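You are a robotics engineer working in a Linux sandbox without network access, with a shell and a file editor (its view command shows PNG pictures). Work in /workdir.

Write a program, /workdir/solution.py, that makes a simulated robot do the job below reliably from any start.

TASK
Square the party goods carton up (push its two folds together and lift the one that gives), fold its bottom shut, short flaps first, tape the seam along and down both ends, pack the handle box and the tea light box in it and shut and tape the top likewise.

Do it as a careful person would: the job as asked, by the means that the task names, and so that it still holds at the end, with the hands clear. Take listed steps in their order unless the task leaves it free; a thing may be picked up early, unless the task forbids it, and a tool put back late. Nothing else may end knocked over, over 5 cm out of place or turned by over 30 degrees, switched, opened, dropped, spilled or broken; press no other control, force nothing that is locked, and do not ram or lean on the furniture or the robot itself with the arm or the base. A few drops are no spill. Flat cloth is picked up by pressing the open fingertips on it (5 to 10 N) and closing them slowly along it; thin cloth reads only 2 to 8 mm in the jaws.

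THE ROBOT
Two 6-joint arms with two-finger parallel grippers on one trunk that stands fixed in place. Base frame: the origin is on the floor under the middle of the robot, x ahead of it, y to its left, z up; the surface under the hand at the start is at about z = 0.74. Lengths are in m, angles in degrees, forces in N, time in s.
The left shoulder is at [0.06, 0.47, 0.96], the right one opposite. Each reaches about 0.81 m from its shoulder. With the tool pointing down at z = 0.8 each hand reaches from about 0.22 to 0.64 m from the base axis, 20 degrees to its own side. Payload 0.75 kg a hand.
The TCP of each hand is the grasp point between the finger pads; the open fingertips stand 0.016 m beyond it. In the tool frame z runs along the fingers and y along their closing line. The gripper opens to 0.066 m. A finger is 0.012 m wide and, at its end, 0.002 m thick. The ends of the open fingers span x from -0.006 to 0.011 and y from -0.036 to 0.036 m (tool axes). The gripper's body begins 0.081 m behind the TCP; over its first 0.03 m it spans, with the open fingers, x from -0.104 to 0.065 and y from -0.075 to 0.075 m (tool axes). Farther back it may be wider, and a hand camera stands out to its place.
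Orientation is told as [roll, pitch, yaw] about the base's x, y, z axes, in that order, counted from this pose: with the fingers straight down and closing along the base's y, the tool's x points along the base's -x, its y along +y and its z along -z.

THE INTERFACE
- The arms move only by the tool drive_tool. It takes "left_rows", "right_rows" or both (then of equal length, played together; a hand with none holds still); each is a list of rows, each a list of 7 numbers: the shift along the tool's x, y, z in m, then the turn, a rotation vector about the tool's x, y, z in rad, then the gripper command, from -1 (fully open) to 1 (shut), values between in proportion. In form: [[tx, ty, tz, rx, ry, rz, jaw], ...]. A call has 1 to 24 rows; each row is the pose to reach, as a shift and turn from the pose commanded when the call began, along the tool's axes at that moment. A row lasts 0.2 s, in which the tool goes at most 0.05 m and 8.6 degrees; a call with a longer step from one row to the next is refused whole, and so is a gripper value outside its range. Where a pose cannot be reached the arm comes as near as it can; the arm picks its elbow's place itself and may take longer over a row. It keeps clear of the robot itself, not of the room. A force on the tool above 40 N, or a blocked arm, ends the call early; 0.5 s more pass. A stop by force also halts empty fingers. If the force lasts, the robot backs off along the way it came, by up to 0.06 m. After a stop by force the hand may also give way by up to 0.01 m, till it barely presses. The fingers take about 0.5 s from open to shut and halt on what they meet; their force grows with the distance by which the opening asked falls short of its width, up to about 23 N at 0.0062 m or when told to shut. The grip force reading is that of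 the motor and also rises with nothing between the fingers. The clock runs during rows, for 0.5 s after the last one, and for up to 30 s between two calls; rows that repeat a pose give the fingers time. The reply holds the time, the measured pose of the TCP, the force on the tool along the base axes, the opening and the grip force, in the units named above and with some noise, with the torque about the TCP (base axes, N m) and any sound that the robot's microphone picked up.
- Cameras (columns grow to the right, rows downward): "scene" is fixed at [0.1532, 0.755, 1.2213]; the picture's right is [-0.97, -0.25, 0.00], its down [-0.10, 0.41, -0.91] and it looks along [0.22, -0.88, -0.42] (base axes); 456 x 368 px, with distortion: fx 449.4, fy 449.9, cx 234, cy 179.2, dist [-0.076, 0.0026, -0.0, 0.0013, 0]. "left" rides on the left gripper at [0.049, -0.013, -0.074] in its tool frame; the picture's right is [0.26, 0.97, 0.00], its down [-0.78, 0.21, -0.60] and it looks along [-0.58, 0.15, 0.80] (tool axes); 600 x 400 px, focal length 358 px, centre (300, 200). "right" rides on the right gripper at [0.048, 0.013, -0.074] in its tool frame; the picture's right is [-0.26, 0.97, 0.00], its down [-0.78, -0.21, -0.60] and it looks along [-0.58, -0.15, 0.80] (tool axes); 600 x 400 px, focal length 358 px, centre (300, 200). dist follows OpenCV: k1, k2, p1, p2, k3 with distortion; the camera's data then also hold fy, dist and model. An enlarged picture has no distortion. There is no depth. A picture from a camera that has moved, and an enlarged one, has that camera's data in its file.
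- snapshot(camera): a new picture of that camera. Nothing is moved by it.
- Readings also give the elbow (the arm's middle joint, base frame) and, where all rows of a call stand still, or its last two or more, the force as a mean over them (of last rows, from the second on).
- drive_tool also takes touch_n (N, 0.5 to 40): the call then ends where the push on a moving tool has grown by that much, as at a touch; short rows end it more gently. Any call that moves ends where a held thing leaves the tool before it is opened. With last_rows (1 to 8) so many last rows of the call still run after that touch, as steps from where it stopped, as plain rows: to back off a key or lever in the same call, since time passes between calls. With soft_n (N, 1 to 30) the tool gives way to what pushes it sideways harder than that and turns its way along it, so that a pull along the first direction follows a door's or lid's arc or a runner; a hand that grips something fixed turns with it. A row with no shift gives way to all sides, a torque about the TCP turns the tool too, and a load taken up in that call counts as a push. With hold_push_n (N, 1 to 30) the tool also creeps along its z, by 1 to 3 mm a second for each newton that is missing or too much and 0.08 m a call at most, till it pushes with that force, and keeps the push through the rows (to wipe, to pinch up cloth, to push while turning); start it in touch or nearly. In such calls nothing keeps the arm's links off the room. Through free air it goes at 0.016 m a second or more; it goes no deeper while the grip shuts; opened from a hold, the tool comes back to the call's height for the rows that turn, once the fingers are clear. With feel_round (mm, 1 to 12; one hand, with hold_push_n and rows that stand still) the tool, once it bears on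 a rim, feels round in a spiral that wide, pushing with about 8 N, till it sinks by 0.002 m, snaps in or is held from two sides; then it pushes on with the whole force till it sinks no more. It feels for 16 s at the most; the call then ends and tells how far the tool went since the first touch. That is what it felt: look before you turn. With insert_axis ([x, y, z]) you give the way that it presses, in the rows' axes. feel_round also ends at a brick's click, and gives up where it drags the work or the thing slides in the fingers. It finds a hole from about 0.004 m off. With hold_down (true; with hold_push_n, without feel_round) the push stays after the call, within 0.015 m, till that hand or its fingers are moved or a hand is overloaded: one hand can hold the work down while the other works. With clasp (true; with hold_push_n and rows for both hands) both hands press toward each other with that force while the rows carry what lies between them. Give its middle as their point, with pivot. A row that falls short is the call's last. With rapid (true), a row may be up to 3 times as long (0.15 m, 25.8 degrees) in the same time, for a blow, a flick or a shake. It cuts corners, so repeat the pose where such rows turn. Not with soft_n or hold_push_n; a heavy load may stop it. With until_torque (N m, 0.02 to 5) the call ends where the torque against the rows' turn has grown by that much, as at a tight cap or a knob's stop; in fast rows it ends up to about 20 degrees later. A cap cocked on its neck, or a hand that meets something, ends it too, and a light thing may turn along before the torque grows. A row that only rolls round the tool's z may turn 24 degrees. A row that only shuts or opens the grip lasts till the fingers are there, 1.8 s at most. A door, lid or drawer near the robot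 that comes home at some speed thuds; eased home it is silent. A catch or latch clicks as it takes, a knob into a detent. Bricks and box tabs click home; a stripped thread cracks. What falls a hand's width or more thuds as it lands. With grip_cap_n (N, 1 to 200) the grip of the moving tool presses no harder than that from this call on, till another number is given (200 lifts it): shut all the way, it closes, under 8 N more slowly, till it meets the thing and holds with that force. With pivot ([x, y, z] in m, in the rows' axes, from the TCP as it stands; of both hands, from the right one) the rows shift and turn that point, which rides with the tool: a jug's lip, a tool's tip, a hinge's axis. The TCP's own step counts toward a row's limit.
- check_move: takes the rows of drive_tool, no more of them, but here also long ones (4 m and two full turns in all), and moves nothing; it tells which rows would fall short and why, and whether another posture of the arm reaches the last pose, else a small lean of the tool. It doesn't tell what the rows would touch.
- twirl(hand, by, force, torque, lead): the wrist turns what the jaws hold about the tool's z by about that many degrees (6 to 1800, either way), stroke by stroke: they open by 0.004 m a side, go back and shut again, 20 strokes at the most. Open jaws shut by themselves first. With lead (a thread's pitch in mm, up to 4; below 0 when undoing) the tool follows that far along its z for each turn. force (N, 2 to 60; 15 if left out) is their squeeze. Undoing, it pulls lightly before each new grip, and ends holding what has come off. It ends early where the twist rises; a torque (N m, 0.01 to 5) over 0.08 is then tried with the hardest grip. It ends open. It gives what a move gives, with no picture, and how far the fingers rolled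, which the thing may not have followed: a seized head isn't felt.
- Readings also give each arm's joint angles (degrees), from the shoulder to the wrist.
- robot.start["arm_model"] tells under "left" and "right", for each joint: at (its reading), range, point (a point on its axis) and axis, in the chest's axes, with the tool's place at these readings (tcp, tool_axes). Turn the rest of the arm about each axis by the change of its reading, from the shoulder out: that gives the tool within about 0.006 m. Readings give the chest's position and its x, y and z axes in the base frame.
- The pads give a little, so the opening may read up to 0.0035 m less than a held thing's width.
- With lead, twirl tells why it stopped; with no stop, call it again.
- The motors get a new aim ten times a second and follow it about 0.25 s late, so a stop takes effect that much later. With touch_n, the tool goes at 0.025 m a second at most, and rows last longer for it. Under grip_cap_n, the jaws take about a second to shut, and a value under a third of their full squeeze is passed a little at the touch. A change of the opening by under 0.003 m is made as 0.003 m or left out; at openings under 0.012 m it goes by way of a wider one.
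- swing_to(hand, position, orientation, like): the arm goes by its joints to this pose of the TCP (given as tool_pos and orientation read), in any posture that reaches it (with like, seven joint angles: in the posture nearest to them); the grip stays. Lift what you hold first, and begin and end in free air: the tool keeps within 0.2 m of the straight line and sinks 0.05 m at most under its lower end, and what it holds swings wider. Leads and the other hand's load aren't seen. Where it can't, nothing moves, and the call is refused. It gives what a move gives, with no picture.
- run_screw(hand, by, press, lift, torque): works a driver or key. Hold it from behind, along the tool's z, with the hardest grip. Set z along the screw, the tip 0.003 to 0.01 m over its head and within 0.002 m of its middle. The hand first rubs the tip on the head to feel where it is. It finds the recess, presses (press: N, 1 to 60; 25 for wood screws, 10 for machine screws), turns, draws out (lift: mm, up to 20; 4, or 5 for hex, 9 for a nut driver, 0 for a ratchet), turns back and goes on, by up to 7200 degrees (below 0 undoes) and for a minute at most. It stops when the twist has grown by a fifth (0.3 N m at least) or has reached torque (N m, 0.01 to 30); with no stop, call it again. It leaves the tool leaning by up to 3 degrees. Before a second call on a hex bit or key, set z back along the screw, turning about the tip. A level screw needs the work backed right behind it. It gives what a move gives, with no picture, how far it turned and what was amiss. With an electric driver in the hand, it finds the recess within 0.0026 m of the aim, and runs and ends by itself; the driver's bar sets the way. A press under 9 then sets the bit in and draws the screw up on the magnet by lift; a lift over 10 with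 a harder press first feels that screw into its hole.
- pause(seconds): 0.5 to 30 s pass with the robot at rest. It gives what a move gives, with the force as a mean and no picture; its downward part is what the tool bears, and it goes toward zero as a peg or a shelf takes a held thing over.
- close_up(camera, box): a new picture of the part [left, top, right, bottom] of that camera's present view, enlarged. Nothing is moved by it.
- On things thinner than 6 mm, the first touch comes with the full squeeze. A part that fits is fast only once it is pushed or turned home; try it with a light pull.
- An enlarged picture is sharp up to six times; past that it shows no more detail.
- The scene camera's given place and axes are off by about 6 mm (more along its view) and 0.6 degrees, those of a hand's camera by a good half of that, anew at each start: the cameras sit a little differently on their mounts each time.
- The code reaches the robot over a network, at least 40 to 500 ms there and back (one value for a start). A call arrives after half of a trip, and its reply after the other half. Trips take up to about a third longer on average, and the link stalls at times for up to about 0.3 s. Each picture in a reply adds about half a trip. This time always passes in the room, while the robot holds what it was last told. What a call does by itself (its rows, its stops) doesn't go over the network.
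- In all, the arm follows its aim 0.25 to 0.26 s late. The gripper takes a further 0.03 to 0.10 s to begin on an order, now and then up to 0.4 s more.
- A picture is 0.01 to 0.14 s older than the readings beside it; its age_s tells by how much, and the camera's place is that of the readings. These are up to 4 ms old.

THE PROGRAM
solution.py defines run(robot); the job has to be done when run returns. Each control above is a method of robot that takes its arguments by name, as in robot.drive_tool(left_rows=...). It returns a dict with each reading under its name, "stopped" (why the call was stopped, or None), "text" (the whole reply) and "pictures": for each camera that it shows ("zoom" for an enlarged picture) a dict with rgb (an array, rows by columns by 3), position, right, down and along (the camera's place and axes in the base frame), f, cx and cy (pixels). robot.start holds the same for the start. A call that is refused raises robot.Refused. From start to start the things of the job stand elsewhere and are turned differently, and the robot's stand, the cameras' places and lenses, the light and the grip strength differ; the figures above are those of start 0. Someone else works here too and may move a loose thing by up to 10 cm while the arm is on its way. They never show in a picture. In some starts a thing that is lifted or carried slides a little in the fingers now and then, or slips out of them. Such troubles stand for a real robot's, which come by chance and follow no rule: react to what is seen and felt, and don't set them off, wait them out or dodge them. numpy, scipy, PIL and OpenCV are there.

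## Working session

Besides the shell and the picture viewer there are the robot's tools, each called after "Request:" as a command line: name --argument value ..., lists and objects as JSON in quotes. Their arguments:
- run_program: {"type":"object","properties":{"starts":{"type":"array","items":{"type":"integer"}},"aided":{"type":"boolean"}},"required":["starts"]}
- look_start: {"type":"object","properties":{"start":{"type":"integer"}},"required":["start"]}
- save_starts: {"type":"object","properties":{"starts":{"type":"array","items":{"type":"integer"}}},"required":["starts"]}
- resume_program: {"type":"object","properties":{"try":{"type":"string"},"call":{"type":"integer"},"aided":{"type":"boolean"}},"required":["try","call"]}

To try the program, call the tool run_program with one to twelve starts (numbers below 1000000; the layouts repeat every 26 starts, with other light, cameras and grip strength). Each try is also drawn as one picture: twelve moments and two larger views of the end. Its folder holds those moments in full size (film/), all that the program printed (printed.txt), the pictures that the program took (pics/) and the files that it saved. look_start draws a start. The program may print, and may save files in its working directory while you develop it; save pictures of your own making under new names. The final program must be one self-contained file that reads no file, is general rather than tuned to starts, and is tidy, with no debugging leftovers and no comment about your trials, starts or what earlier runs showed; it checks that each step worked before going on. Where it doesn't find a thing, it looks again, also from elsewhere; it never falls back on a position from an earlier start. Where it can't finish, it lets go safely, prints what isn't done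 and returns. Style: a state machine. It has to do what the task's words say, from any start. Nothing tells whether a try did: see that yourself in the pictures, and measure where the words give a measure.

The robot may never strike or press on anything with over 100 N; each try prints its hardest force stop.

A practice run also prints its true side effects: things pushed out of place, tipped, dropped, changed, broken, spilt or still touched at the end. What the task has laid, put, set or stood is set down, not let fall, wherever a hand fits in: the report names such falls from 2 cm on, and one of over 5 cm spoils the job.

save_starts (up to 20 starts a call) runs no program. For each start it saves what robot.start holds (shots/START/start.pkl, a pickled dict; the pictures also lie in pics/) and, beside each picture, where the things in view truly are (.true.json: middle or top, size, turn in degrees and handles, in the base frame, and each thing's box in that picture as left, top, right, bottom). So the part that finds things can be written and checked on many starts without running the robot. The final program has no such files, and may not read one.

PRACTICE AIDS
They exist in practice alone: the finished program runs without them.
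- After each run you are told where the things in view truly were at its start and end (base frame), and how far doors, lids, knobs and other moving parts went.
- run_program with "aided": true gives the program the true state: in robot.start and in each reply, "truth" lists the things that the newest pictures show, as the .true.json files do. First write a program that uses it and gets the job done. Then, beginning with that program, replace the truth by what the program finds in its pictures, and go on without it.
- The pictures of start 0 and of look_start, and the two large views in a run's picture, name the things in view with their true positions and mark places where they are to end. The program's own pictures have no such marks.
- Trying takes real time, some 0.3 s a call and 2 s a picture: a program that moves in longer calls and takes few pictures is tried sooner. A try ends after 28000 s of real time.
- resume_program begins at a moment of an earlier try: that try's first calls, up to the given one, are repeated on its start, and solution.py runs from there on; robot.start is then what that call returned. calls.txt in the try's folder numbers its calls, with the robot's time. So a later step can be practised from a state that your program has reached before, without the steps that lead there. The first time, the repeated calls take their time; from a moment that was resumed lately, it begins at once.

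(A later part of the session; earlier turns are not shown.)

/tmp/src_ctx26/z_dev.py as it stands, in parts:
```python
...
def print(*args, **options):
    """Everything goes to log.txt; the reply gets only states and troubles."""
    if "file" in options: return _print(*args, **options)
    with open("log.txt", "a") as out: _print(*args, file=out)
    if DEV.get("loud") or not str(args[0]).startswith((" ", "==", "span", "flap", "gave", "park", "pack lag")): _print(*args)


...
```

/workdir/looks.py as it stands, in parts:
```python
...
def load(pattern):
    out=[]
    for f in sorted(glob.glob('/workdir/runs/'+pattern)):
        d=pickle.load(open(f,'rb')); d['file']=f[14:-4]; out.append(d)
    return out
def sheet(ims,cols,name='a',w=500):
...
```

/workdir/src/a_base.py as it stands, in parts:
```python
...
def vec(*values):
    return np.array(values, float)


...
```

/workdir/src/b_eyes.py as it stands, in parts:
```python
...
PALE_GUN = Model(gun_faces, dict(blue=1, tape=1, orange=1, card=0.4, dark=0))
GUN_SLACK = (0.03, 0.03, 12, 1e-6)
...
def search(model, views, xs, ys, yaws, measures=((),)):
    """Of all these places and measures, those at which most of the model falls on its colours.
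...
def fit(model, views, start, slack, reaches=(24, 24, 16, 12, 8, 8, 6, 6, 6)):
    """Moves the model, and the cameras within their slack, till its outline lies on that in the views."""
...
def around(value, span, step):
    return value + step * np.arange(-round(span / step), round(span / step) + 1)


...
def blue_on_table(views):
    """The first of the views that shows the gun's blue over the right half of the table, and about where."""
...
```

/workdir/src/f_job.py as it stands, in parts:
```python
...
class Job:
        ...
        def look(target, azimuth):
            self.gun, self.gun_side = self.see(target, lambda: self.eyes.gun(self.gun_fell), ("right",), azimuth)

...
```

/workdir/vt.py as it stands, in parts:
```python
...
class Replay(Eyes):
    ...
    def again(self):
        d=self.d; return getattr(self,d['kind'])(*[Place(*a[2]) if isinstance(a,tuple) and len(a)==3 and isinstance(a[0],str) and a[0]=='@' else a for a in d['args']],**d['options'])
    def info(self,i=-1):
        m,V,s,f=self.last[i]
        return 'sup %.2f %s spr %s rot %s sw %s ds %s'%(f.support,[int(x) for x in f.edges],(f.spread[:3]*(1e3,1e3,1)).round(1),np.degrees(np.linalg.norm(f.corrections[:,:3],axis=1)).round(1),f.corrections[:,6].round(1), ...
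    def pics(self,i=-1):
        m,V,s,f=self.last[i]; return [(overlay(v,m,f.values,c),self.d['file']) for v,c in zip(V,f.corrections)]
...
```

```bash
cd /workdir; cat > /tmp/fw.py <<'E'
import sys; sys.path.insert(0,'/workdir')
from vt import *
ims=[]
for pat in sys.argv[1:]:
  for d in load(pat):
    r=Replay(d); res=r.again(); m,V,st,f=r.last[-1]
    print(d['file'],res,np.round(f.values,3),r.info()[:30])
    ims.append((np.clip((d['pictures']['left']['rgb']/255)**0.7*255,0,255).astype(np.uint8),d['file']))
sheet(ims,3,'a',520)
E
python3 /tmp/fw.py 169_start246/look_228_roller_ahead.pkl 169_start246/look_388_roller_ahead.pkl 169_start246/look_998_roller_ahead.pkl 169_start239/look_272_roller_ahead.pkl 169_start239/look_602_roller_ahead.pkl 169_start239/look_1061_roller_ahead.pkl; grep -n "def roller_ahead" -A32 src/b_eyes.py; grep -n "GUN_\|ROLLER_RADIUS" src/a_base.py src/b_eyes.py | head -30
```

```text
      band 1.38
579:    def roller_ahead(self, carton, end, along):
580-        """How far across the seam the roller is, by the tape over it or, where glare pales that, on it."""
581-        (view,) = self.look(("left",))
582-        view.position, view.axes = self.astride
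583-        colour = view.shares["tape"] + view.shares["orange"] + 0.5 * view.shares["card"]
584-
585-        def band_at(height, span):
586-            grid = np.stack(np.meshgrid([along], ACROSSES, TOP[end] + around(height, span, 0.002)), axis=-1)[:, 0]
587-            return tape_band(sample(colour, view.project(carton.point() + grid @ rot_z(carton.yaw).T)).mean(axis=1))
588-
589-        band = max(band_at(0.024, 0.014), band_at(0.009, 0.005) - 0.15, key=np.max)
590-        print("      band %.2f" % band.max())  # DEV
591-        if band.max() < 0.6:
592-            raise Unseen("the roller is not seen")
593-        return vec(along, ACROSSES[band > band.max() - 0.05].mean())
594-
595-    def roller_on_top(self, carton, end, guess):
596-        """How far along and across the seam the roller is, by its black end as seen from the left."""
597-        dark = darkness(self.shut(carton, end), carton, TOP[end], (25, 50)) > 0.8
598-        window = (np.abs(ALONGS - guess) < 0.04) & (np.abs(ALONGS) < 0.1)
599-        rows, columns = np.nonzero(dark & window[:, None] & (np.abs(ACROSSES) > 0.003) & (ACROSSES > -0.066))
600-        if len(rows) < 40:
601-            raise Unseen("the roller is not seen")
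602-        last = np.argsort(columns)[:20]
603-        return vec(ALONGS[rows[last]].mean(), ACROSSES[columns[last]].mean() + ROLLER_END)
604-
605-    def bare_ends(self, carton, end):
606-        """Which of the end walls, each seen by one hand, lack some of the tape on the way down from the seam."""
607-        model, views = Model(lambda: standing_faces(end, 0, 90, 90, 90, 90), CARD), self.look(HANDS)
608-        found = self.locate("carton", model, views, [vec(*carton)], (0.009, 0.009, 2), least=0.4)
609-        marks = [wall_marks(view.pinned(correction, 0), Place(*found.values), along, TOP[end])
610-                 for view, correction, along in zip(views, found.corrections, (HALF_LENGTH, -HALF_LENGTH))]
611-        print("      marks", *[(100 * one[::3]).round().astype(int) for one in marks])  # DEV
src/a_base.py:32:GUN_GRIP, GUN_ROLLER = np.array([-0.118, -0.0265, 0.029]), np.array([0.105, -0.06, 0.029])
src/a_base.py:33:ROLLER_RADIUS, ROLLER_END, TAPE_WIDTH = 0.012, 0.027, 0.048
src/b_eyes.py:139:    low = GUN_ROLLER[2] - TAPE_WIDTH / 2
src/b_eyes.py:140:    route = [vec(0.047, 0.025, low)] + [vec(*GUN_ROLLER[:2], low) + ROLLER_RADIUS * heading(angle)
src/b_eyes.py:159:        return moved(faces, (TABLE + 0.0535) * UP - axes @ (GUN_GRIP[2] * UP), axes)
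src/b_eyes.py:161:    return moved(faces, TABLE * UP + GUN_GRIP - axes @ GUN_GRIP, axes)
src/b_eyes.py:184:GUN_MODEL = Model(gun_faces, dict(blue=1, tape=1, orange=1, card=0, dark=0))
src/b_eyes.py:186:GUN_SLACK = (0.03, 0.03, 12, 1e-6)
src/b_eyes.py:444:            return self.locate("tape gun", GUN_MODEL, views, starts, GUN_SLACK, least).values
src/b_eyes.py:445:        return self.locate("tape gun", PALE_GUN, views, starts, GUN_SLACK, least).values
src/b_eyes.py:454:            starts = [max((fit(PALE_GUN, [view], start, vec(*GUN_SLACK)) for start in starts),
src/b_eyes.py:457:            starts = [search(GUN_MODEL, views, around(0.5, 0.26, 0.015), around(-0.6, 0.26, 0.015), around(12, 60, 10),
src/b_eyes.py:464:        start = search(GUN_MODEL, views, around(prior.x, 0.09, 0.006), around(prior.y, 0.06, 0.006), [prior.yaw],
src/b_eyes.py:568:            return hand.p[2] * UP - axes @ (GUN_GRIP - vec(slide, 0, 0)), axes
src/b_eyes.py:577:        return vec(*values[:2], 0) + origin + axes @ GUN_ROLLERTraceback (most recent call last):
  File "/tmp/fw.py", line 6, in <module>
    r=Replay(d); res=r.again(); m,V,st,f=r.last[-1]
                                         ~~~~~~^^^^
IndexError: list index out of range
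```

```bash
cd /workdir; cat > /tmp/fw.py <<'E'
import sys; sys.path.insert(0,'/workdir')
from vt import *
ims=[]
for pat in sys.argv[1:]:
  for d in load(pat):
    ims.append((np.clip((d['pictures']['left']['rgb']/255)**0.7*255,0,255).astype(np.uint8),d['file']))
sheet(ims,3,'a',520)
E
python3 /tmp/fw.py 169_start246/look_228_roller_ahead.pkl 169_start246/look_388_roller_ahead.pkl 169_start246/look_998_roller_ahead.pkl 169_start239/look_272_roller_ahead.pkl 169_start239/look_602_roller_ahead.pkl 169_start239/look_1061_roller_ahead.pkl; cp view/a.png view/b.png
cat > /tmp/g1.py <<'E'
import sys; sys.path.insert(0,'/workdir')
from vt import *
ims=[]
for pat in sys.argv[1:]:
  for d in load(pat):
    r=Replay(d); res=r.again(); print(d['file'],res,r.info()[:20])
    ims+=r.pics()[:1]
sheet(ims,4,'a',400)
E
python3 /tmp/g1.py 169_start250/look_674_gun.pkl 169_start250/look_683_gun.pkl 169_start250/look_689_gun.pkl 169_start250/look_695_gun.pkl 169_start250/look_701_gun.pkl 169_start240/look_316_gun.pkl 169_start240/look_320_gun_below.pkl 169_start240/look_476_gun_below.pkl; sed -n 128,187p src/b_eyes.py; sed -n 436,468p src/b_eyes.py
```

```text
169_start250/look_674_gun (Place(x=np.float64(0.5405988024059506), y=np.float64(-0.6656861584216454), yaw=np.float64(-44.93853930283609)), 1) sup 0.50 [116, 111] 
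169_start250/look_683_gun (Place(x=np.float64(0.49246430642425604), y=np.float64(-0.723493792838828), yaw=np.float64(-48.41749363754059)), 1) sup 0.61 [114, 86] s
169_start250/look_689_gun (Place(x=np.float64(0.3800515612155775), y=np.float64(-0.720632895825924), yaw=np.float64(-42.719073572978175)), 1) sup 0.81 [191, 116] 
169_start250/look_695_gun (Place(x=np.float64(0.3302073718487102), y=np.float64(-0.7781842727611141), yaw=np.float64(-39.0698325980581)), 1) sup 0.72 [150, 6] sp
169_start250/look_701_gun (Place(x=np.float64(0.2966958317017681), y=np.float64(-0.8156250873869659), yaw=np.float64(-5.160197736576805)), 1) sup 0.57 [72, 75] sp
169_start240/look_316_gun (Place(x=np.float64(0.6176421941476534), y=np.float64(-0.5256715670197942), yaw=np.float64(-124.7834432029166)), 2) sup 0.95 [188, 123] 
169_start240/look_320_gun_below Place(x=np.float64(0.6101718353775964), y=np.float64(-0.5313093122674281), yaw=np.float64(-126.24498778476689)) sup 0.60 [88] spr [7
169_start240/look_476_gun_below Place(x=np.float64(0.6100881055089595), y=np.float64(-0.5457441344394753), yaw=np.float64(-147.4619150994295)) sup 0.68 [69] spr [6
    return Model(lambda: faces, {BOX_COLOURS[name]: 1, "dark": 0.3, "light": -0.5, "tape": 0})


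def finger_faces(length):
    """The ends of the open fingers, in the tool's frame."""
    return [(vec(-0.0016, side * 0.033, 0.016), vec(0.0102, 0, 0), length * vec(x, side * y, -1))
            for side in (-1, 1) for x, y in ((0.208, 0.423), (0.3, 0), (-0.171, 0))]


def tape_faces():
    """The gun's tape, from the roll to round the roller."""
    low = GUN_ROLLER[2] - TAPE_WIDTH / 2
    route = [vec(0.047, 0.025, low)] + [vec(*GUN_ROLLER[:2], low) + ROLLER_RADIUS * heading(angle)
                                        for angle in range(-150, 31, 45)]
    return [(a, b - a, TAPE_WIDTH * UP) for a, b in zip(route, route[1:])]


def moved(faces, origin, axes):
    faces = np.array(faces) @ axes.T
    faces[:, 0] += origin
    return faces


HUB_UP, ON_EDGE, HUB_DOWN = range(3)


def gun_faces(side):
    """The gun as it is laid out, standing on its roll and the end of its handle, or turned over about its handle."""
    faces = drum(0, 0, 0.0535, 0.005, 0.053) + cuboid((-0.188, -0.0365, 0.013), (-0.062, -0.0165, 0.045)) + tape_faces()
    if round(side) == ON_EDGE:
        axes = rot_y(-21) @ rot_x(-90)
        return moved(faces, (TABLE + 0.0535) * UP - axes @ (GUN_GRIP[2] * UP), axes)
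    axes = rot_x(90 * round(side))
    return moved(faces, TABLE * UP + GUN_GRIP - axes @ GUN_GRIP, axes)


def tube_faces(opening):
    """The carton on its front wall, opened by an angle; flat, it is the blank."""
    corner, length = vec(0.1225, -FLAP - WALL / 2, TABLE + 0.002), vec(0, 2 * FLAP + WALL, 0)
    long, short = vec(-0.245, 0, 0), vec(-0.173 * cosd(opening), 0, 0.173 * sind(opening) + 0.003)
    return [(corner, long, length), (corner, short, length), (corner + short, long, length),
            (corner + long, short, length)]


def standing_faces(end, skew, left, right, near, far):
    """The standing carton, out of square by skew, with its upper flaps folded in by these angles."""
    along, across = vec(HALF_LENGTH - 0.001, 0, 0), (HALF_WIDTH - 0.001) * heading(90 + skew)
    corners = [a * along + b * across for a, b in ((1, -1), (1, 1), (-1, 1), (-1, -1), (1, -1))]
    faces = [(corners[0] + TABLE * UP, -2 * along, 2 * across)] if end == "top" else []
    for a, b, angle, lift in zip(corners, corners[1:], (left, near, right, far), (0, BOARD) * 2):
        hinge, inward = a + (RIM[end] + lift) * UP, np.cross(UP, unit(b - a))
        faces += [(hinge, b - a, (TABLE - hinge[2]) * UP),
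                  (hinge, b - a, FLAP * (cosd(angle) * UP + sind(angle) * inward))]
    return faces


GUN_MODEL = Model(gun_faces, dict(blue=1, tape=1, orange=1, card=0, dark=0))
PALE_GUN = Model(gun_faces, dict(blue=1, tape=1, orange=1, card=0.4, dark=0))
GUN_SLACK = (0.03, 0.03, 12, 1e-6)
CARD = dict(card=1, tape=1, orange=0, dark=0)
        """The best fit from these starts, if it is a good one."""
        found = max((fit(model, views, start, vec(*slack), **options) for start in starts), key=lambda one: one.support)
        if found.support < least or sum(found.edges) < 50 * least or found.spread[:2].max() > 0.015:
            raise Unseen(f"the {name} is not seen")
        return found

    def fit_gun(self, views, starts, least):
        with contextlib.suppress(Unseen):
            return self.locate("tape gun", GUN_MODEL, views, starts, GUN_SLACK, least).values
        return self.locate("tape gun", PALE_GUN, views, starts, GUN_SLACK, least).values

    def gun(self, fallen):
        """Where the gun lies and on which side: as it is laid out or, after a fall, in any way."""
        views = self.look(("right", "scene"))
        if fallen:
            view, (x, y) = blue_on_table(views)
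            starts = [search(PALE_GUN, [view], around(x, 0.15, 0.0125), around(y, 0.15, 0.0125), around(yaw, 40, 10),
                             [(side,)]) for yaw in (0, 90, 180, 270) for side in (HUB_UP, ON_EDGE, HUB_DOWN)]
            starts = [max((fit(PALE_GUN, [view], start, vec(*GUN_SLACK)) for start in starts),
                          key=lambda one: one.support * sum(one.edges) ** 0.5).values]
        else:
            starts = [search(GUN_MODEL, views, around(0.5, 0.26, 0.015), around(-0.6, 0.26, 0.015), around(12, 60, 10),
                             [(HUB_UP,)])]
        x, y, yaw, side = self.fit_gun(views, starts, 0.45)
        return Place(x, y, wrap(yaw)), round(side)

    def gun_below(self, prior, side):
        views = self.look(("right",))
        start = search(GUN_MODEL, views, around(prior.x, 0.09, 0.006), around(prior.y, 0.06, 0.006), [prior.yaw],
                       [(side,)])
        return Place(*self.fit_gun(views, [start, vec(*prior, side)], 0.5)[:3])

    def boxes(self, names, cameras=HANDS + ("scene",)):
```

View /workdir/view/a.png

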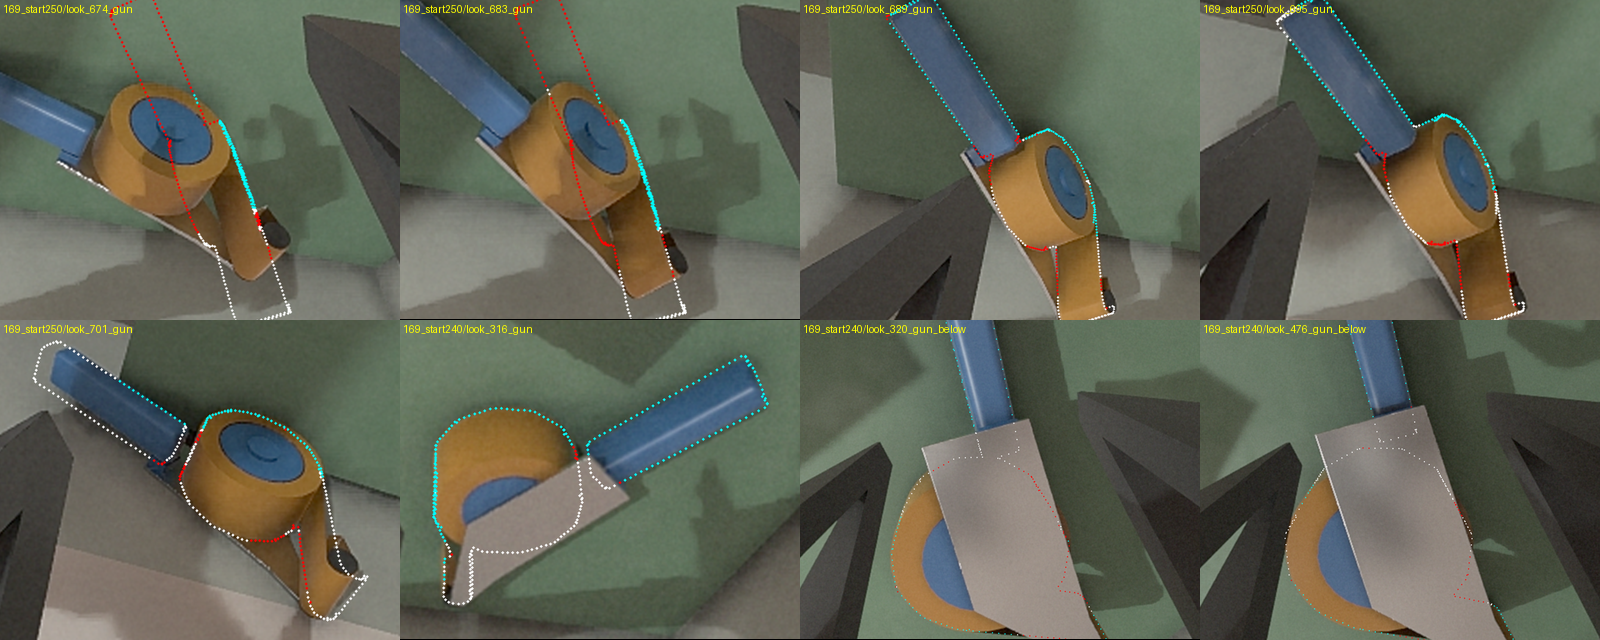

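View /workdir/view/b.png

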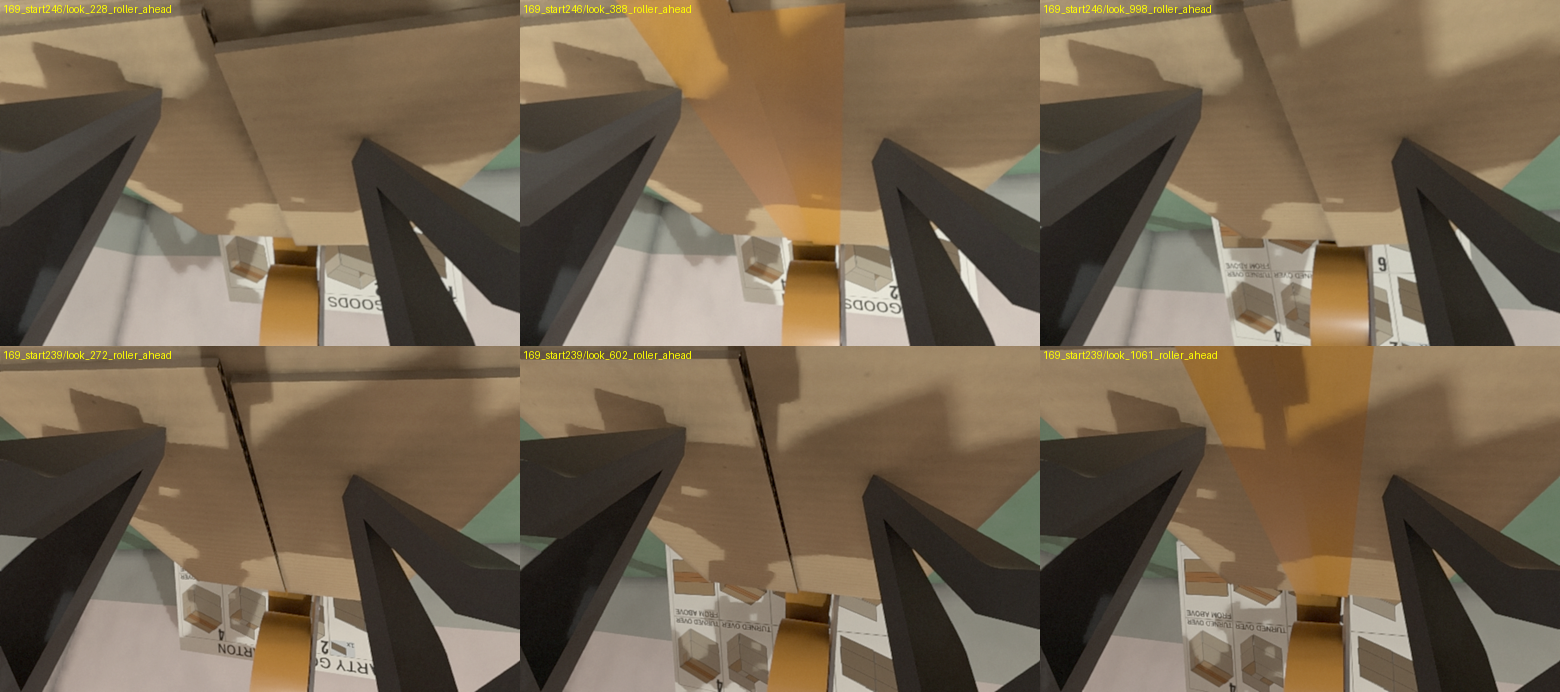

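```bash
cd /workdir; cat > /tmp/g2.py <<'E'
import sys; sys.path.insert(0,'/workdir')
from vt import *
ims=[]
for pat in sys.argv[1:]:
  for d in load(pat):
    r=Replay(d); views=r.look(("right","scene"))
    view,(x,y)=blue_on_table(views)
    print(d['file'],'blue',round(x,3),round(y,3),'view',views.index(view), 'hand',d['hands']['right'][0].round(3))
    for side in range(3):
        F=[fit(PALE_GUN,[view],search(PALE_GUN, [view], around(x, 0.15, 0.0125), around(y, 0.15, 0.0125), around(yaw, 40, 10),[(side,)]),vec(*GUN_SLACK)) for yaw in (0,90,180,270)]
        f=max(F,key=lambda one: one.support*sum(one.edges)**0.5)
        print('   ',side,f.values.round(3),round(f.support,2),f.edges)
    ims+=[(np.clip((d['pictures'][c]['rgb']/255)**0.7*255,0,255).astype(np.uint8),d['file']) for c in ('right','scene')]
sheet(ims,4,'a',400)
E
python3 /tmp/g2.py 169_start250/look_671_gun.pkl 169_start250/look_674_gun.pkl 169_start250/look_683_gun.pkl 169_start250/look_695_gun.pkl 169_start250/look_765_gun.pkl 169_start250/look_553_gun.pkl; grep -n "def blue_on_table" -A22 src/b_eyes.py; sed -n 60,135p src/f_job.py
```

```text
169_start250/look_671_gun blue 0.363 -0.659 view 0 hand [ 0.256 -0.262  1.087]
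    0 [  0.439  -0.623 -21.52    0.   ] 0.49 [np.int64(117)]
    1 [ 0.446 -0.655  2.151  1.   ] 0.62 [np.int64(155)]
    2 [  0.41   -0.678 137.8     2.   ] 0.37 [np.int64(80)]
169_start250/look_674_gun blue 0.356 -0.646 view 0 hand [ 0.297 -0.359  1.081]
    0 [  0.448  -0.64  -18.819   0.   ] 0.47 [np.int64(116)]
    1 [  0.534  -0.679 308.888   1.   ] 0.55 [np.int64(231)]
    2 [  0.434  -0.698 138.982   2.   ] 0.33 [np.int64(77)]
169_start250/look_683_gun blue 0.312 -0.65 view 0 hand [ 0.266 -0.385  1.083]
    0 [  0.433  -0.718 315.574   0.   ] 0.47 [np.int64(87)]
    1 [  0.487  -0.739 307.087   1.   ] 0.5 [np.int64(180)]
    2 [  0.403  -0.754 135.415   2.   ] 0.29 [np.int64(54)]
169_start250/look_695_gun blue 0.23 -0.708 view 0 hand [ 0.224 -0.411  1.084]
    0 [  0.319  -0.803 303.39    0.   ] 0.35 [np.int64(56)]
    1 [  0.321  -0.778 -40.273   1.   ] 0.75 [np.int64(152)]
    2 [  0.355  -0.787 317.714   2.   ] 0.32 [np.int64(52)]
169_start250/look_765_gun blue 0.221 -0.788 view 0 hand [ 0.233 -0.587  1.154]
    0 [  0.325  -0.793 -23.864   0.   ] 0.2 [np.int64(31)]
    1 [ 0.29  -0.813 -2.154  1.   ] 0.6 [np.int64(83)]
    2 [  0.281  -0.85  144.855   2.   ] 0.22 [np.int64(49)]
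169_start250/look_553_gun blue 0.431 -0.631 view 0 hand [ 0.368 -0.327  1.086]
    0 [ 0.529 -0.613 -1.202  0.   ] 0.85 [np.int64(204)]
    1 [ 0.52  -0.618 22.284  1.   ] 0.5 [np.int64(134)]
    2 [ 0.512 -0.566 18.804  2.   ] 0.44 [np.int64(111)]
368:def blue_on_table(views):
369-    """The first of the views that shows the gun's blue over the right half of the table, and about where."""
370-    for view in views:
371-        position, rays = view.rays(np.argwhere(view.shares["blue"] > 0.6)[:, ::-1].astype(float))
372-        depths = (TABLE + 0.04 - position[2]) / np.minimum(rays[:, 2], -1e-3)
373-        points = (position + depths[:, None] * rays)[:, :2]
374-        near = np.all(np.abs(points - (0.47, -0.5)) < (0.35, 0.48), axis=1)
375-        if np.sum(depths[near] ** 2) / view.focal.prod() > 0.0008:
376-            return view, np.median(points[near], axis=0)
377-    raise Unseen("the tape gun is not seen")
378-
379-
380-def sunk_edge(views, found, end, flap):
381-    """How sharply all the views show a short flap's free edge at or below the rim, against the carton's dark inside."""
382-    levels = [np.log(view.rgb.astype(np.float32) + 8).transpose(2, 0, 1) for view in views]
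383-
384-    def steps(angle):
385-        faces = standing_faces(end, found.values[3], angle, angle, 0, 0)
386-        hinge, length, width = moved(faces, vec(*found.values[:2], 0), rot_z(found.values[2]))[4 * flap - 7]
387-        for view, channels, correction in zip(views, levels, found.corrections):
388-            pixels = view.project(hinge + width + np.linspace(0.2, 0.8, 12)[:, None] * length, correction)
389-            across = 3 * unit((pixels[-1] - pixels[0])[::-1] * (1, -1))
390-            yield np.linalg.norm([np.median(sample(level, pixels + across) - sample(level, pixels - across))
        return [name for name in BOX_SIZES if "pack the " + name not in self.done]

    # ------------------------------------------------------------------------ looking

    def see(self, target, find, hands=HANDS, azimuth=100):
        """Turns the hands' cameras on target and calls find; where that fails, looks from elsewhere."""
        for turn, distance, shift in LOOKS:
            self.arms.swing(**{hand: viewpoint(hand, target + shift, azimuth + turn, distance) for hand in hands})
            try:
                return find()
            except Unseen as unseen:
                last = unseen
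        raise last

    def see_gun(self):
        """Looks where the gun should be. A fallen one is looked for all about, and then looked at squarely."""
        def look(target, azimuth):
            self.gun, self.gun_side = self.see(target, lambda: self.eyes.gun(self.gun_fell), ("right",), azimuth)

        target = self.gun.point(-0.03, z=TABLE) if self.gun else GUN_AREA
        for target, azimuth in [(target, -125), *FALLING_AREAS * self.gun_fell]:
            with contextlib.suppress(Unseen):
                look(target, azimuth)
                if self.gun_fell and np.linalg.norm(self.gun.point(z=TABLE) - target) > 0.1:
                    look(self.gun.point(-0.03, z=TABLE), -125 if self.gun.y < -0.38 else 100)
                return self.gun
        self.gun_fell = True
        raise Unseen("the tape gun is not seen")

    def see_box(self, name):
        self.boxes.update(self.see(self.boxes[name].point(z=TABLE),
                                   lambda: self.eyes.boxes([name], ("left", "scene")), ("left",)))
        return self.boxes[name]

    def see_lying(self):
        target = self.carton.point(-0.05, z=TABLE + 0.04) if self.carton else BLANK_AREA
        self.carton, opening = self.see(target, lambda: self.eyes.lying(flat=not self.visited("square_up")))
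        return opening

    def see_standing(self, *stages, hands=HANDS):
        seen = self.see(self.carton.point(z=RIM[self.end] - 0.06),
                        lambda: self.eyes.standing(self.carton, self.end, stages, hands + ("scene",)), hands)
        self.carton = seen.place
        return seen

    # ------------------------------------------------------------------------ making ready

    def survey(self):
        self.gun_home = self.see_gun()
        self.blank_goal = Place(0.39, max(-0.09, self.gun.y + 0.503), 90)
        return "make_room"

    def make_room(self):
        """Moves each box that lies in the way, or where it cannot be taken for packing, to the left."""
        self.boxes = self.see(BOX_AREA, lambda: self.eyes.boxes(BOX_SIZES))
        for name in sorted(self.boxes, key=lambda name: self.boxes[name].x):
            room = self.outline(name)[:, 1].min() - self.blank_goal.y
            least, doubt = (0.235, 0) if name in self.parked else (0.26, DOUBT)
            if room < least or not packing_grasp(name, self.boxes[name], doubt):
                self.park(name)
                return "make_room"
        return "place_blank"

    def outline(self, name):
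        return self.boxes[name].corners(*BOX_SIZES[name][:2])

    def park(self, name):
        place, others = self.boxes[name], [self.outline(other) for other in self.to_pack() if other != name]
        slots = [Place(x, self.blank_goal.y + y, 0) for y in (0.305, 0.345, 0.385)
                 for x in (0.365, 0.55, 0.34, 0.58, 0.61, 0.46)]
        slots = [slot._replace(yaw=turn) for slot in slots for turn in (0, 180) if packing_grasp(name, slot, DOUBT)
                 and all(gap_between(slot.corners(*BOX_SIZES[name][:2]), other) > 0.03 for other in others)]
        for grasp, doubt in PARKING_GRASPS:
            level = grasp._replace(roll=0, skew=0)
            if can_grasp(name, place, grasp, doubt):
                for slot in (slot for slot in slots if can_grasp(name, slot, level)):
```

View /workdir/view/a.png

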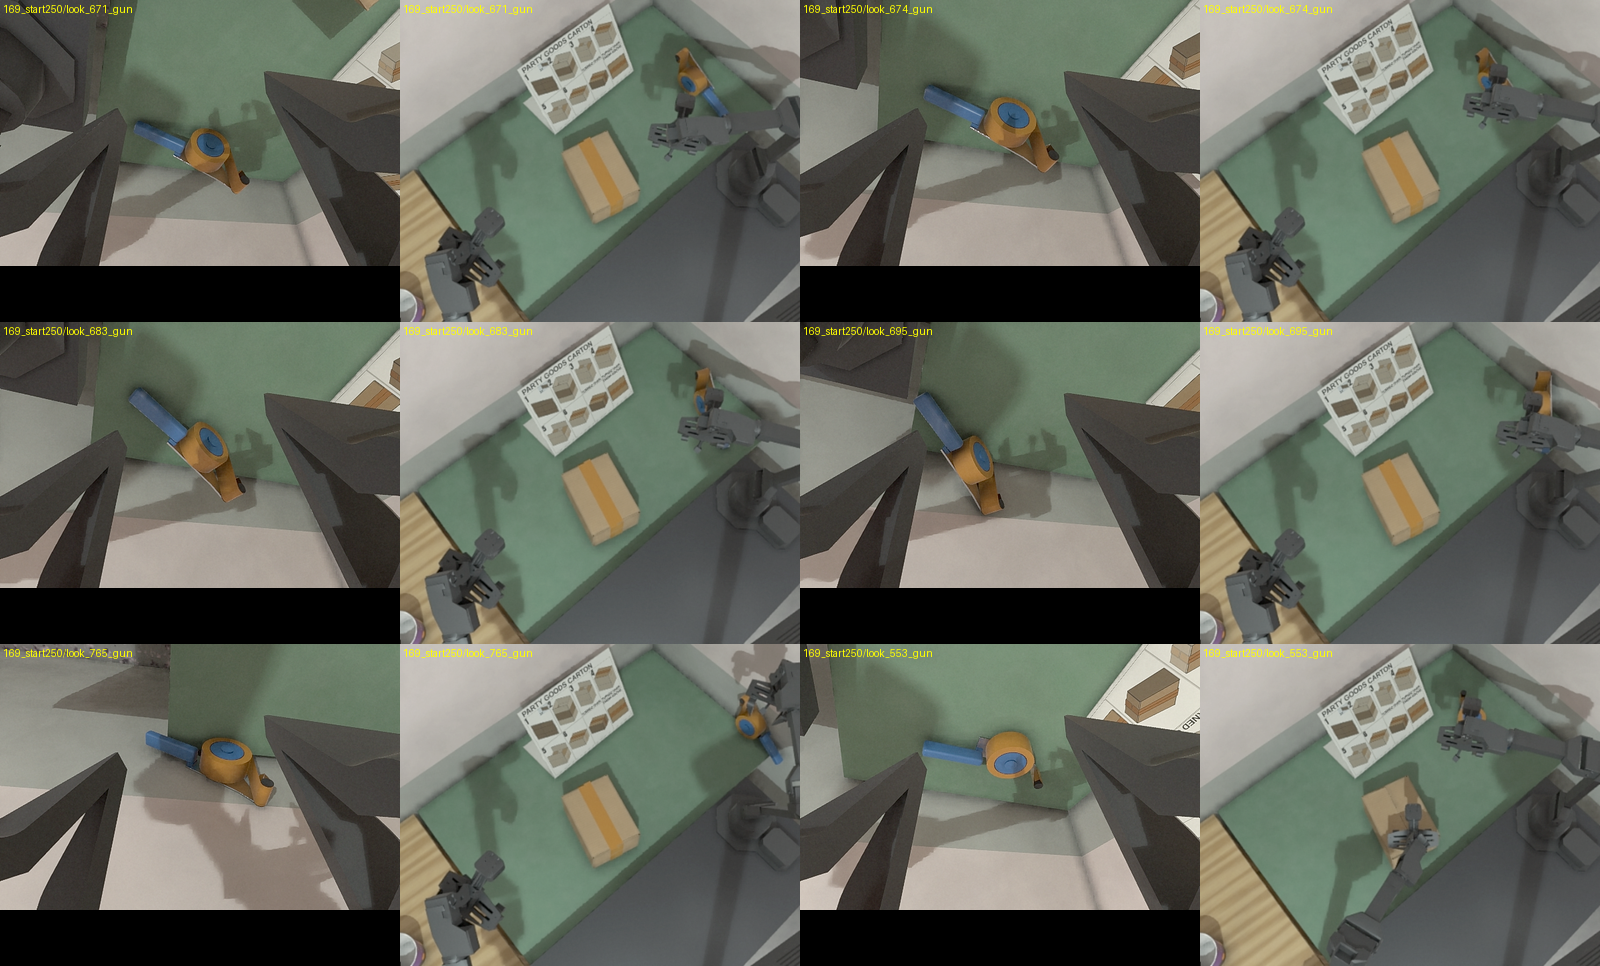

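```bash
cd /workdir; for s in 1 2; do echo "side $s"; grep -l "gun side $s" runs/1[3-6]*/log.txt | while read f; do echo $f $(grep "gun side" $f | awk '{printf "%s%s ", $1,$4}' | cut -c1-150) $(tail -1 $f | cut -c1-60); done; done; sed -n 20,58p src/f_job.py; grep -n "^def \|^class " src/a_base.py | cut -c1-110 | tr '\n' ';'; grep -n "def within_reach" -A14 src/a_base.py; grep -n "def leaning" -A8 src/a_base.py; grep -n "def turned" -A5 src/a_base.py; grep -n "    def move" -A42 src/a_base.py
```

```text
side 1
runs/148_start0/log.txt [3]0 [6]0 [30]1 [54]1 [91]1 [109]1 [115]1 [118]1 trial 0 check_gun_home fetches 5 home (414 -619 9.5) now (55
runs/148_start17/log.txt [3]0 [6]0 [33]1 [39]0 [42]0 [60]0 [63]0 [86]1 [89]1 [95]0 [98]0 [115]0 [118]0 [143]1 [149]1 [157]0 [160]0 [172]0 trial 2 check_tape fetches 3 home (443 -483 7.0) now (450 -4
runs/148_start3/log.txt [3]0 [6]0 [34]1 [37]1 [43]0 [57]0 [73]0 [76]0 [103]2 [106]2 [129]2 [146]2 [167]2 [192]0 [205]0 [208]0 [235]1 [241]0 [244]0 [260]0 trial 2 check_tape fetches 2 home (578 -642 31.6) now (580 -
runs/148_start5/log.txt [3]0 [6]0 [44]1 [47]1 [67]1 [82]0 [106]0 [109]0 [138]0 [141]0 [158]0 [161]0 [186]1 [189]1 [195]0 [198]0 [214]0 trial 2 check_gun_home fetches 3 home (431 -671 9.9) now (53
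runs/157_start6/log.txt [3]0 [6]0 [22]0 [41]0 [44]0 [56]1 [59]0 [72]0 [75]0 [75] gun side 0 (395 -565 153.3)err(-8 -8 -4.7) tilt 0 su
runs/169_start250/log.txt [3]0 [219]0 [327]0 [553]0 [671]1 [674]1 [680]1 [683]1 [689]1 [695]1 [701]1 [713]1 [725]1 [738]1 [752]1 [765]1 END top None ['put the tape gun back']
side 2
runs/148_start3/log.txt [3]0 [6]0 [34]1 [37]1 [43]0 [57]0 [73]0 [76]0 [103]2 [106]2 [129]2 [146]2 [167]2 [192]0 [205]0 [208]0 [235]1 [241]0 [244]0 [260]0 trial 2 check_tape fetches 2 home (578 -642 31.6) now (580 -
runs/169_start240/log.txt [3]0 [207]0 [313]2 [316]2 [334]2 [352]2 [371]2 [389]2 [408]2 [426]2 [447]2 [471]2 [492]2 [545]2 [551]2 [557]2 END bottom recover ['tape the bottom', 'pack the handle box'

    def __init__(self, robot):
        self.arms = Arms(robot)
        self.eyes = Eyes(self.arms)
        self.work = CartonWork(self.arms)
        self.box_work = BoxWork(self.arms, self.eyes)
        self.gun_work = GunWork(self.arms, self.eyes)
        self.taping = None
        self.end = "bottom"
        self.carton = self.gun = self.gun_home = self.blank_goal = None
        self.gun_side, self.gun_fell, self.after_gun = HUB_UP, False, "take_gun"
        self.boxes, self.parked, self.steered = {}, set(), {}
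        self.folding_order, self.stiff = HANDS, []
        self.done, self.visits, self.bends = set(), Counter(), Counter()
        self.rips = {end: Counter() for end in RIM}
        self.state = self.failed = "survey"

    def run(self):
        while self.state:
            self.step()
        missing = [step for step in STEPS if step not in self.done]
        print("Not done: " + "; ".join(missing) if missing else "The carton is packed, shut and taped.")

    def step(self):
        state = self.state
        self.visits[self.end, state] += 1
        if self.visited(state) > (MOST_TROUBLES if state == "recover" else MOST_VISITS):
            self.state = "give_up"
            return
        try:
            self.state = getattr(self, state)()
        except Trouble as trouble:
            print(f"{state}: {trouble}")
            self.failed = self.failed if state == "recover" else state
            self.state = None if state == "give_up" else "recover"

    def visited(self, state):
        return self.visits[self.end, state]

36:class Trouble(Exception):;40:class Unseen(Trouble):;44:class Dropped(Trouble):;50:def vec(*values):;57:def sind(angle):;61:def cosd(angle):;65:def wrap(angle, period=360):;69:def unit(v):;73:def heading(azimuth):;77:def azimuth_of(v):;81:def rot_x(angle):;86:def rot_y(angle):;91:def rot_z(angle):;96:def rotvec(matrix):;100:def turned(vector):;104:class Place(namedtuple("Place", "x y yaw")):;138:def jaw_for(width):;142:def leaning(azimuth, tilt, roll=0):;150:def tip_at(point, axes, jaw):;154:def shifted(pose, shift):;161:def forward(hand, q):;171:def stretch(hand, pose):;176:def posture(hand, pose, margin=0.0):;193:def within_reach(hand, *poses):;201:def drawn_in(hand, pose):;208:def sighting(hand, target, axes, distance, off):;214:def viewpoint(hand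, target, azimuth, distance):;224:def pushing(hand, pose, force, point=TIP):;238:class Arms:;193:def within_reach(hand, *poses):
194-    """Whether the arm takes all these poses with something to spare."""
195-    postures = [posture(hand, pose, 4) for pose in poses]
196-    return (all(q is not None and q[4] > 12 for q in postures)
197-            and all(stretch(hand, pose) < 0.596 for pose in poses)
198-            and all(np.abs(a - b).max() < 120 for a, b in zip(postures, postures[1:])))
199-
200-
201-def drawn_in(hand, pose):
202-    """The pose, brought level toward the shoulder as far as is needed to reach it."""
203-    toward = unit((SHOULDER[hand] - pose.p) * (1, 1, 0))
204-    poses = [shifted(pose, distance * toward) for distance in np.arange(0, 0.15, 0.005)]
205-    return next((near for near in poses if stretch(hand, near) < 0.598), poses[-1])
206-
207-
142:def leaning(azimuth, tilt, roll=0):
143-    """Tool axes with the wrist leaning by tilt toward azimuth and the closing line level.
144-
145-    With roll 0 the hand's camera is on the lower side, with roll 180 on the upper side.
146-    """
147-    return rot_z(azimuth + 180) @ rot_y(-tilt) @ TOOL_DOWN @ rot_z(roll)
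148-
149-
150-def tip_at(point, axes, jaw):
100:def turned(vector):
101-    return Rotation.from_rotvec(vector).as_matrix()
102-
103-
104-class Place(namedtuple("Place", "x y yaw")):
105-    """Where a thing stands on the table."""
279:    def move(self, left=None, right=None, step=0.035, turn=7.0, hold=1, **options):
280-        """Goes in straight lines through a pose, or a list of poses, for each hand that is given."""
281-        paths = {hand: path if isinstance(path, list) else [path]
282-                 for hand, path in zip(HANDS, (left, right)) if path is not None}
283-        rows = {hand: [self.command[hand]] for hand in paths}
284-        for index in range(max(len(path) for path in paths.values())):
285-            legs = {}
286-            for hand, path in paths.items():
287-                start, goal = rows[hand][-1], path[min(index, len(path) - 1)]
288-                legs[hand] = start, goal, rotvec(start.R.T @ goal.R)
289-            count = max(max(np.linalg.norm(goal.p - start.p) / step, math.degrees(np.linalg.norm(arc)) / turn)
290-                        for start, goal, arc in legs.values())
291-            count = max(1, math.ceil(count - 1e-6))
292-            for hand, (start, goal, arc) in legs.items():
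293-                rows[hand] += [Pose(start.p + (goal.p - start.p) * share, start.R @ turned(arc * share), goal.jaw)
294-                               for share in np.arange(1, count + 1) / count]
295-        rows = {hand: poses[1:] + poses[-1:] * hold for hand, poses in rows.items()}
296-        for hand, poses in rows.items():
297-            if posture(hand, poses[-1]) is None:
298-                raise Trouble(f"the {hand} hand cannot reach {poses[-1].p.round(3)}")
299-        for first in range(0, len(next(iter(rows.values()))), 24):
300-            self.drive({hand: poses[first:first + 24] for hand, poses in rows.items()}, options)
301-
302-    def drive(self, rows, options):
303-        arguments = dict(options)
304-        for hand, poses in rows.items():
305-            p, axes, _ = self.command[hand]
306-            arguments[hand + "_rows"] = [
307-                [float(v) for v in (*((pose.p - p) @ axes), *rotvec(axes.T @ pose.R), pose.jaw)] for pose in poses]
308-        loads = {hand: np.linalg.norm(self.force(hand)) for hand in HANDS}
309-        reply = self.call("drive_tool", **arguments)
310-        self.command.update({hand: poses[-1] for hand, poses in rows.items()})
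311-        stop = reply["stopped"] or next((line for line in reply["text"].splitlines() if "out of reach" in line), None)
312-        for hand in HANDS:
313-            # The robot eases off a hand that is overloaded, and does not say so.
314-            pose = self.pose(hand, self.command[hand].jaw)
315-            eased = loads[hand] > 30 and np.linalg.norm(self.force(hand)) < 7
316-            if eased and hand in rows:
317-                eased = np.linalg.norm(pose.p - self.command[hand].p) > 0.035
318-                stop = stop or eased and f"the {hand} hand was overloaded"
319-            if eased or reply["stopped"] or (stop and hand in rows):
320-                self.command[hand] = pose
321-        if stop:
```

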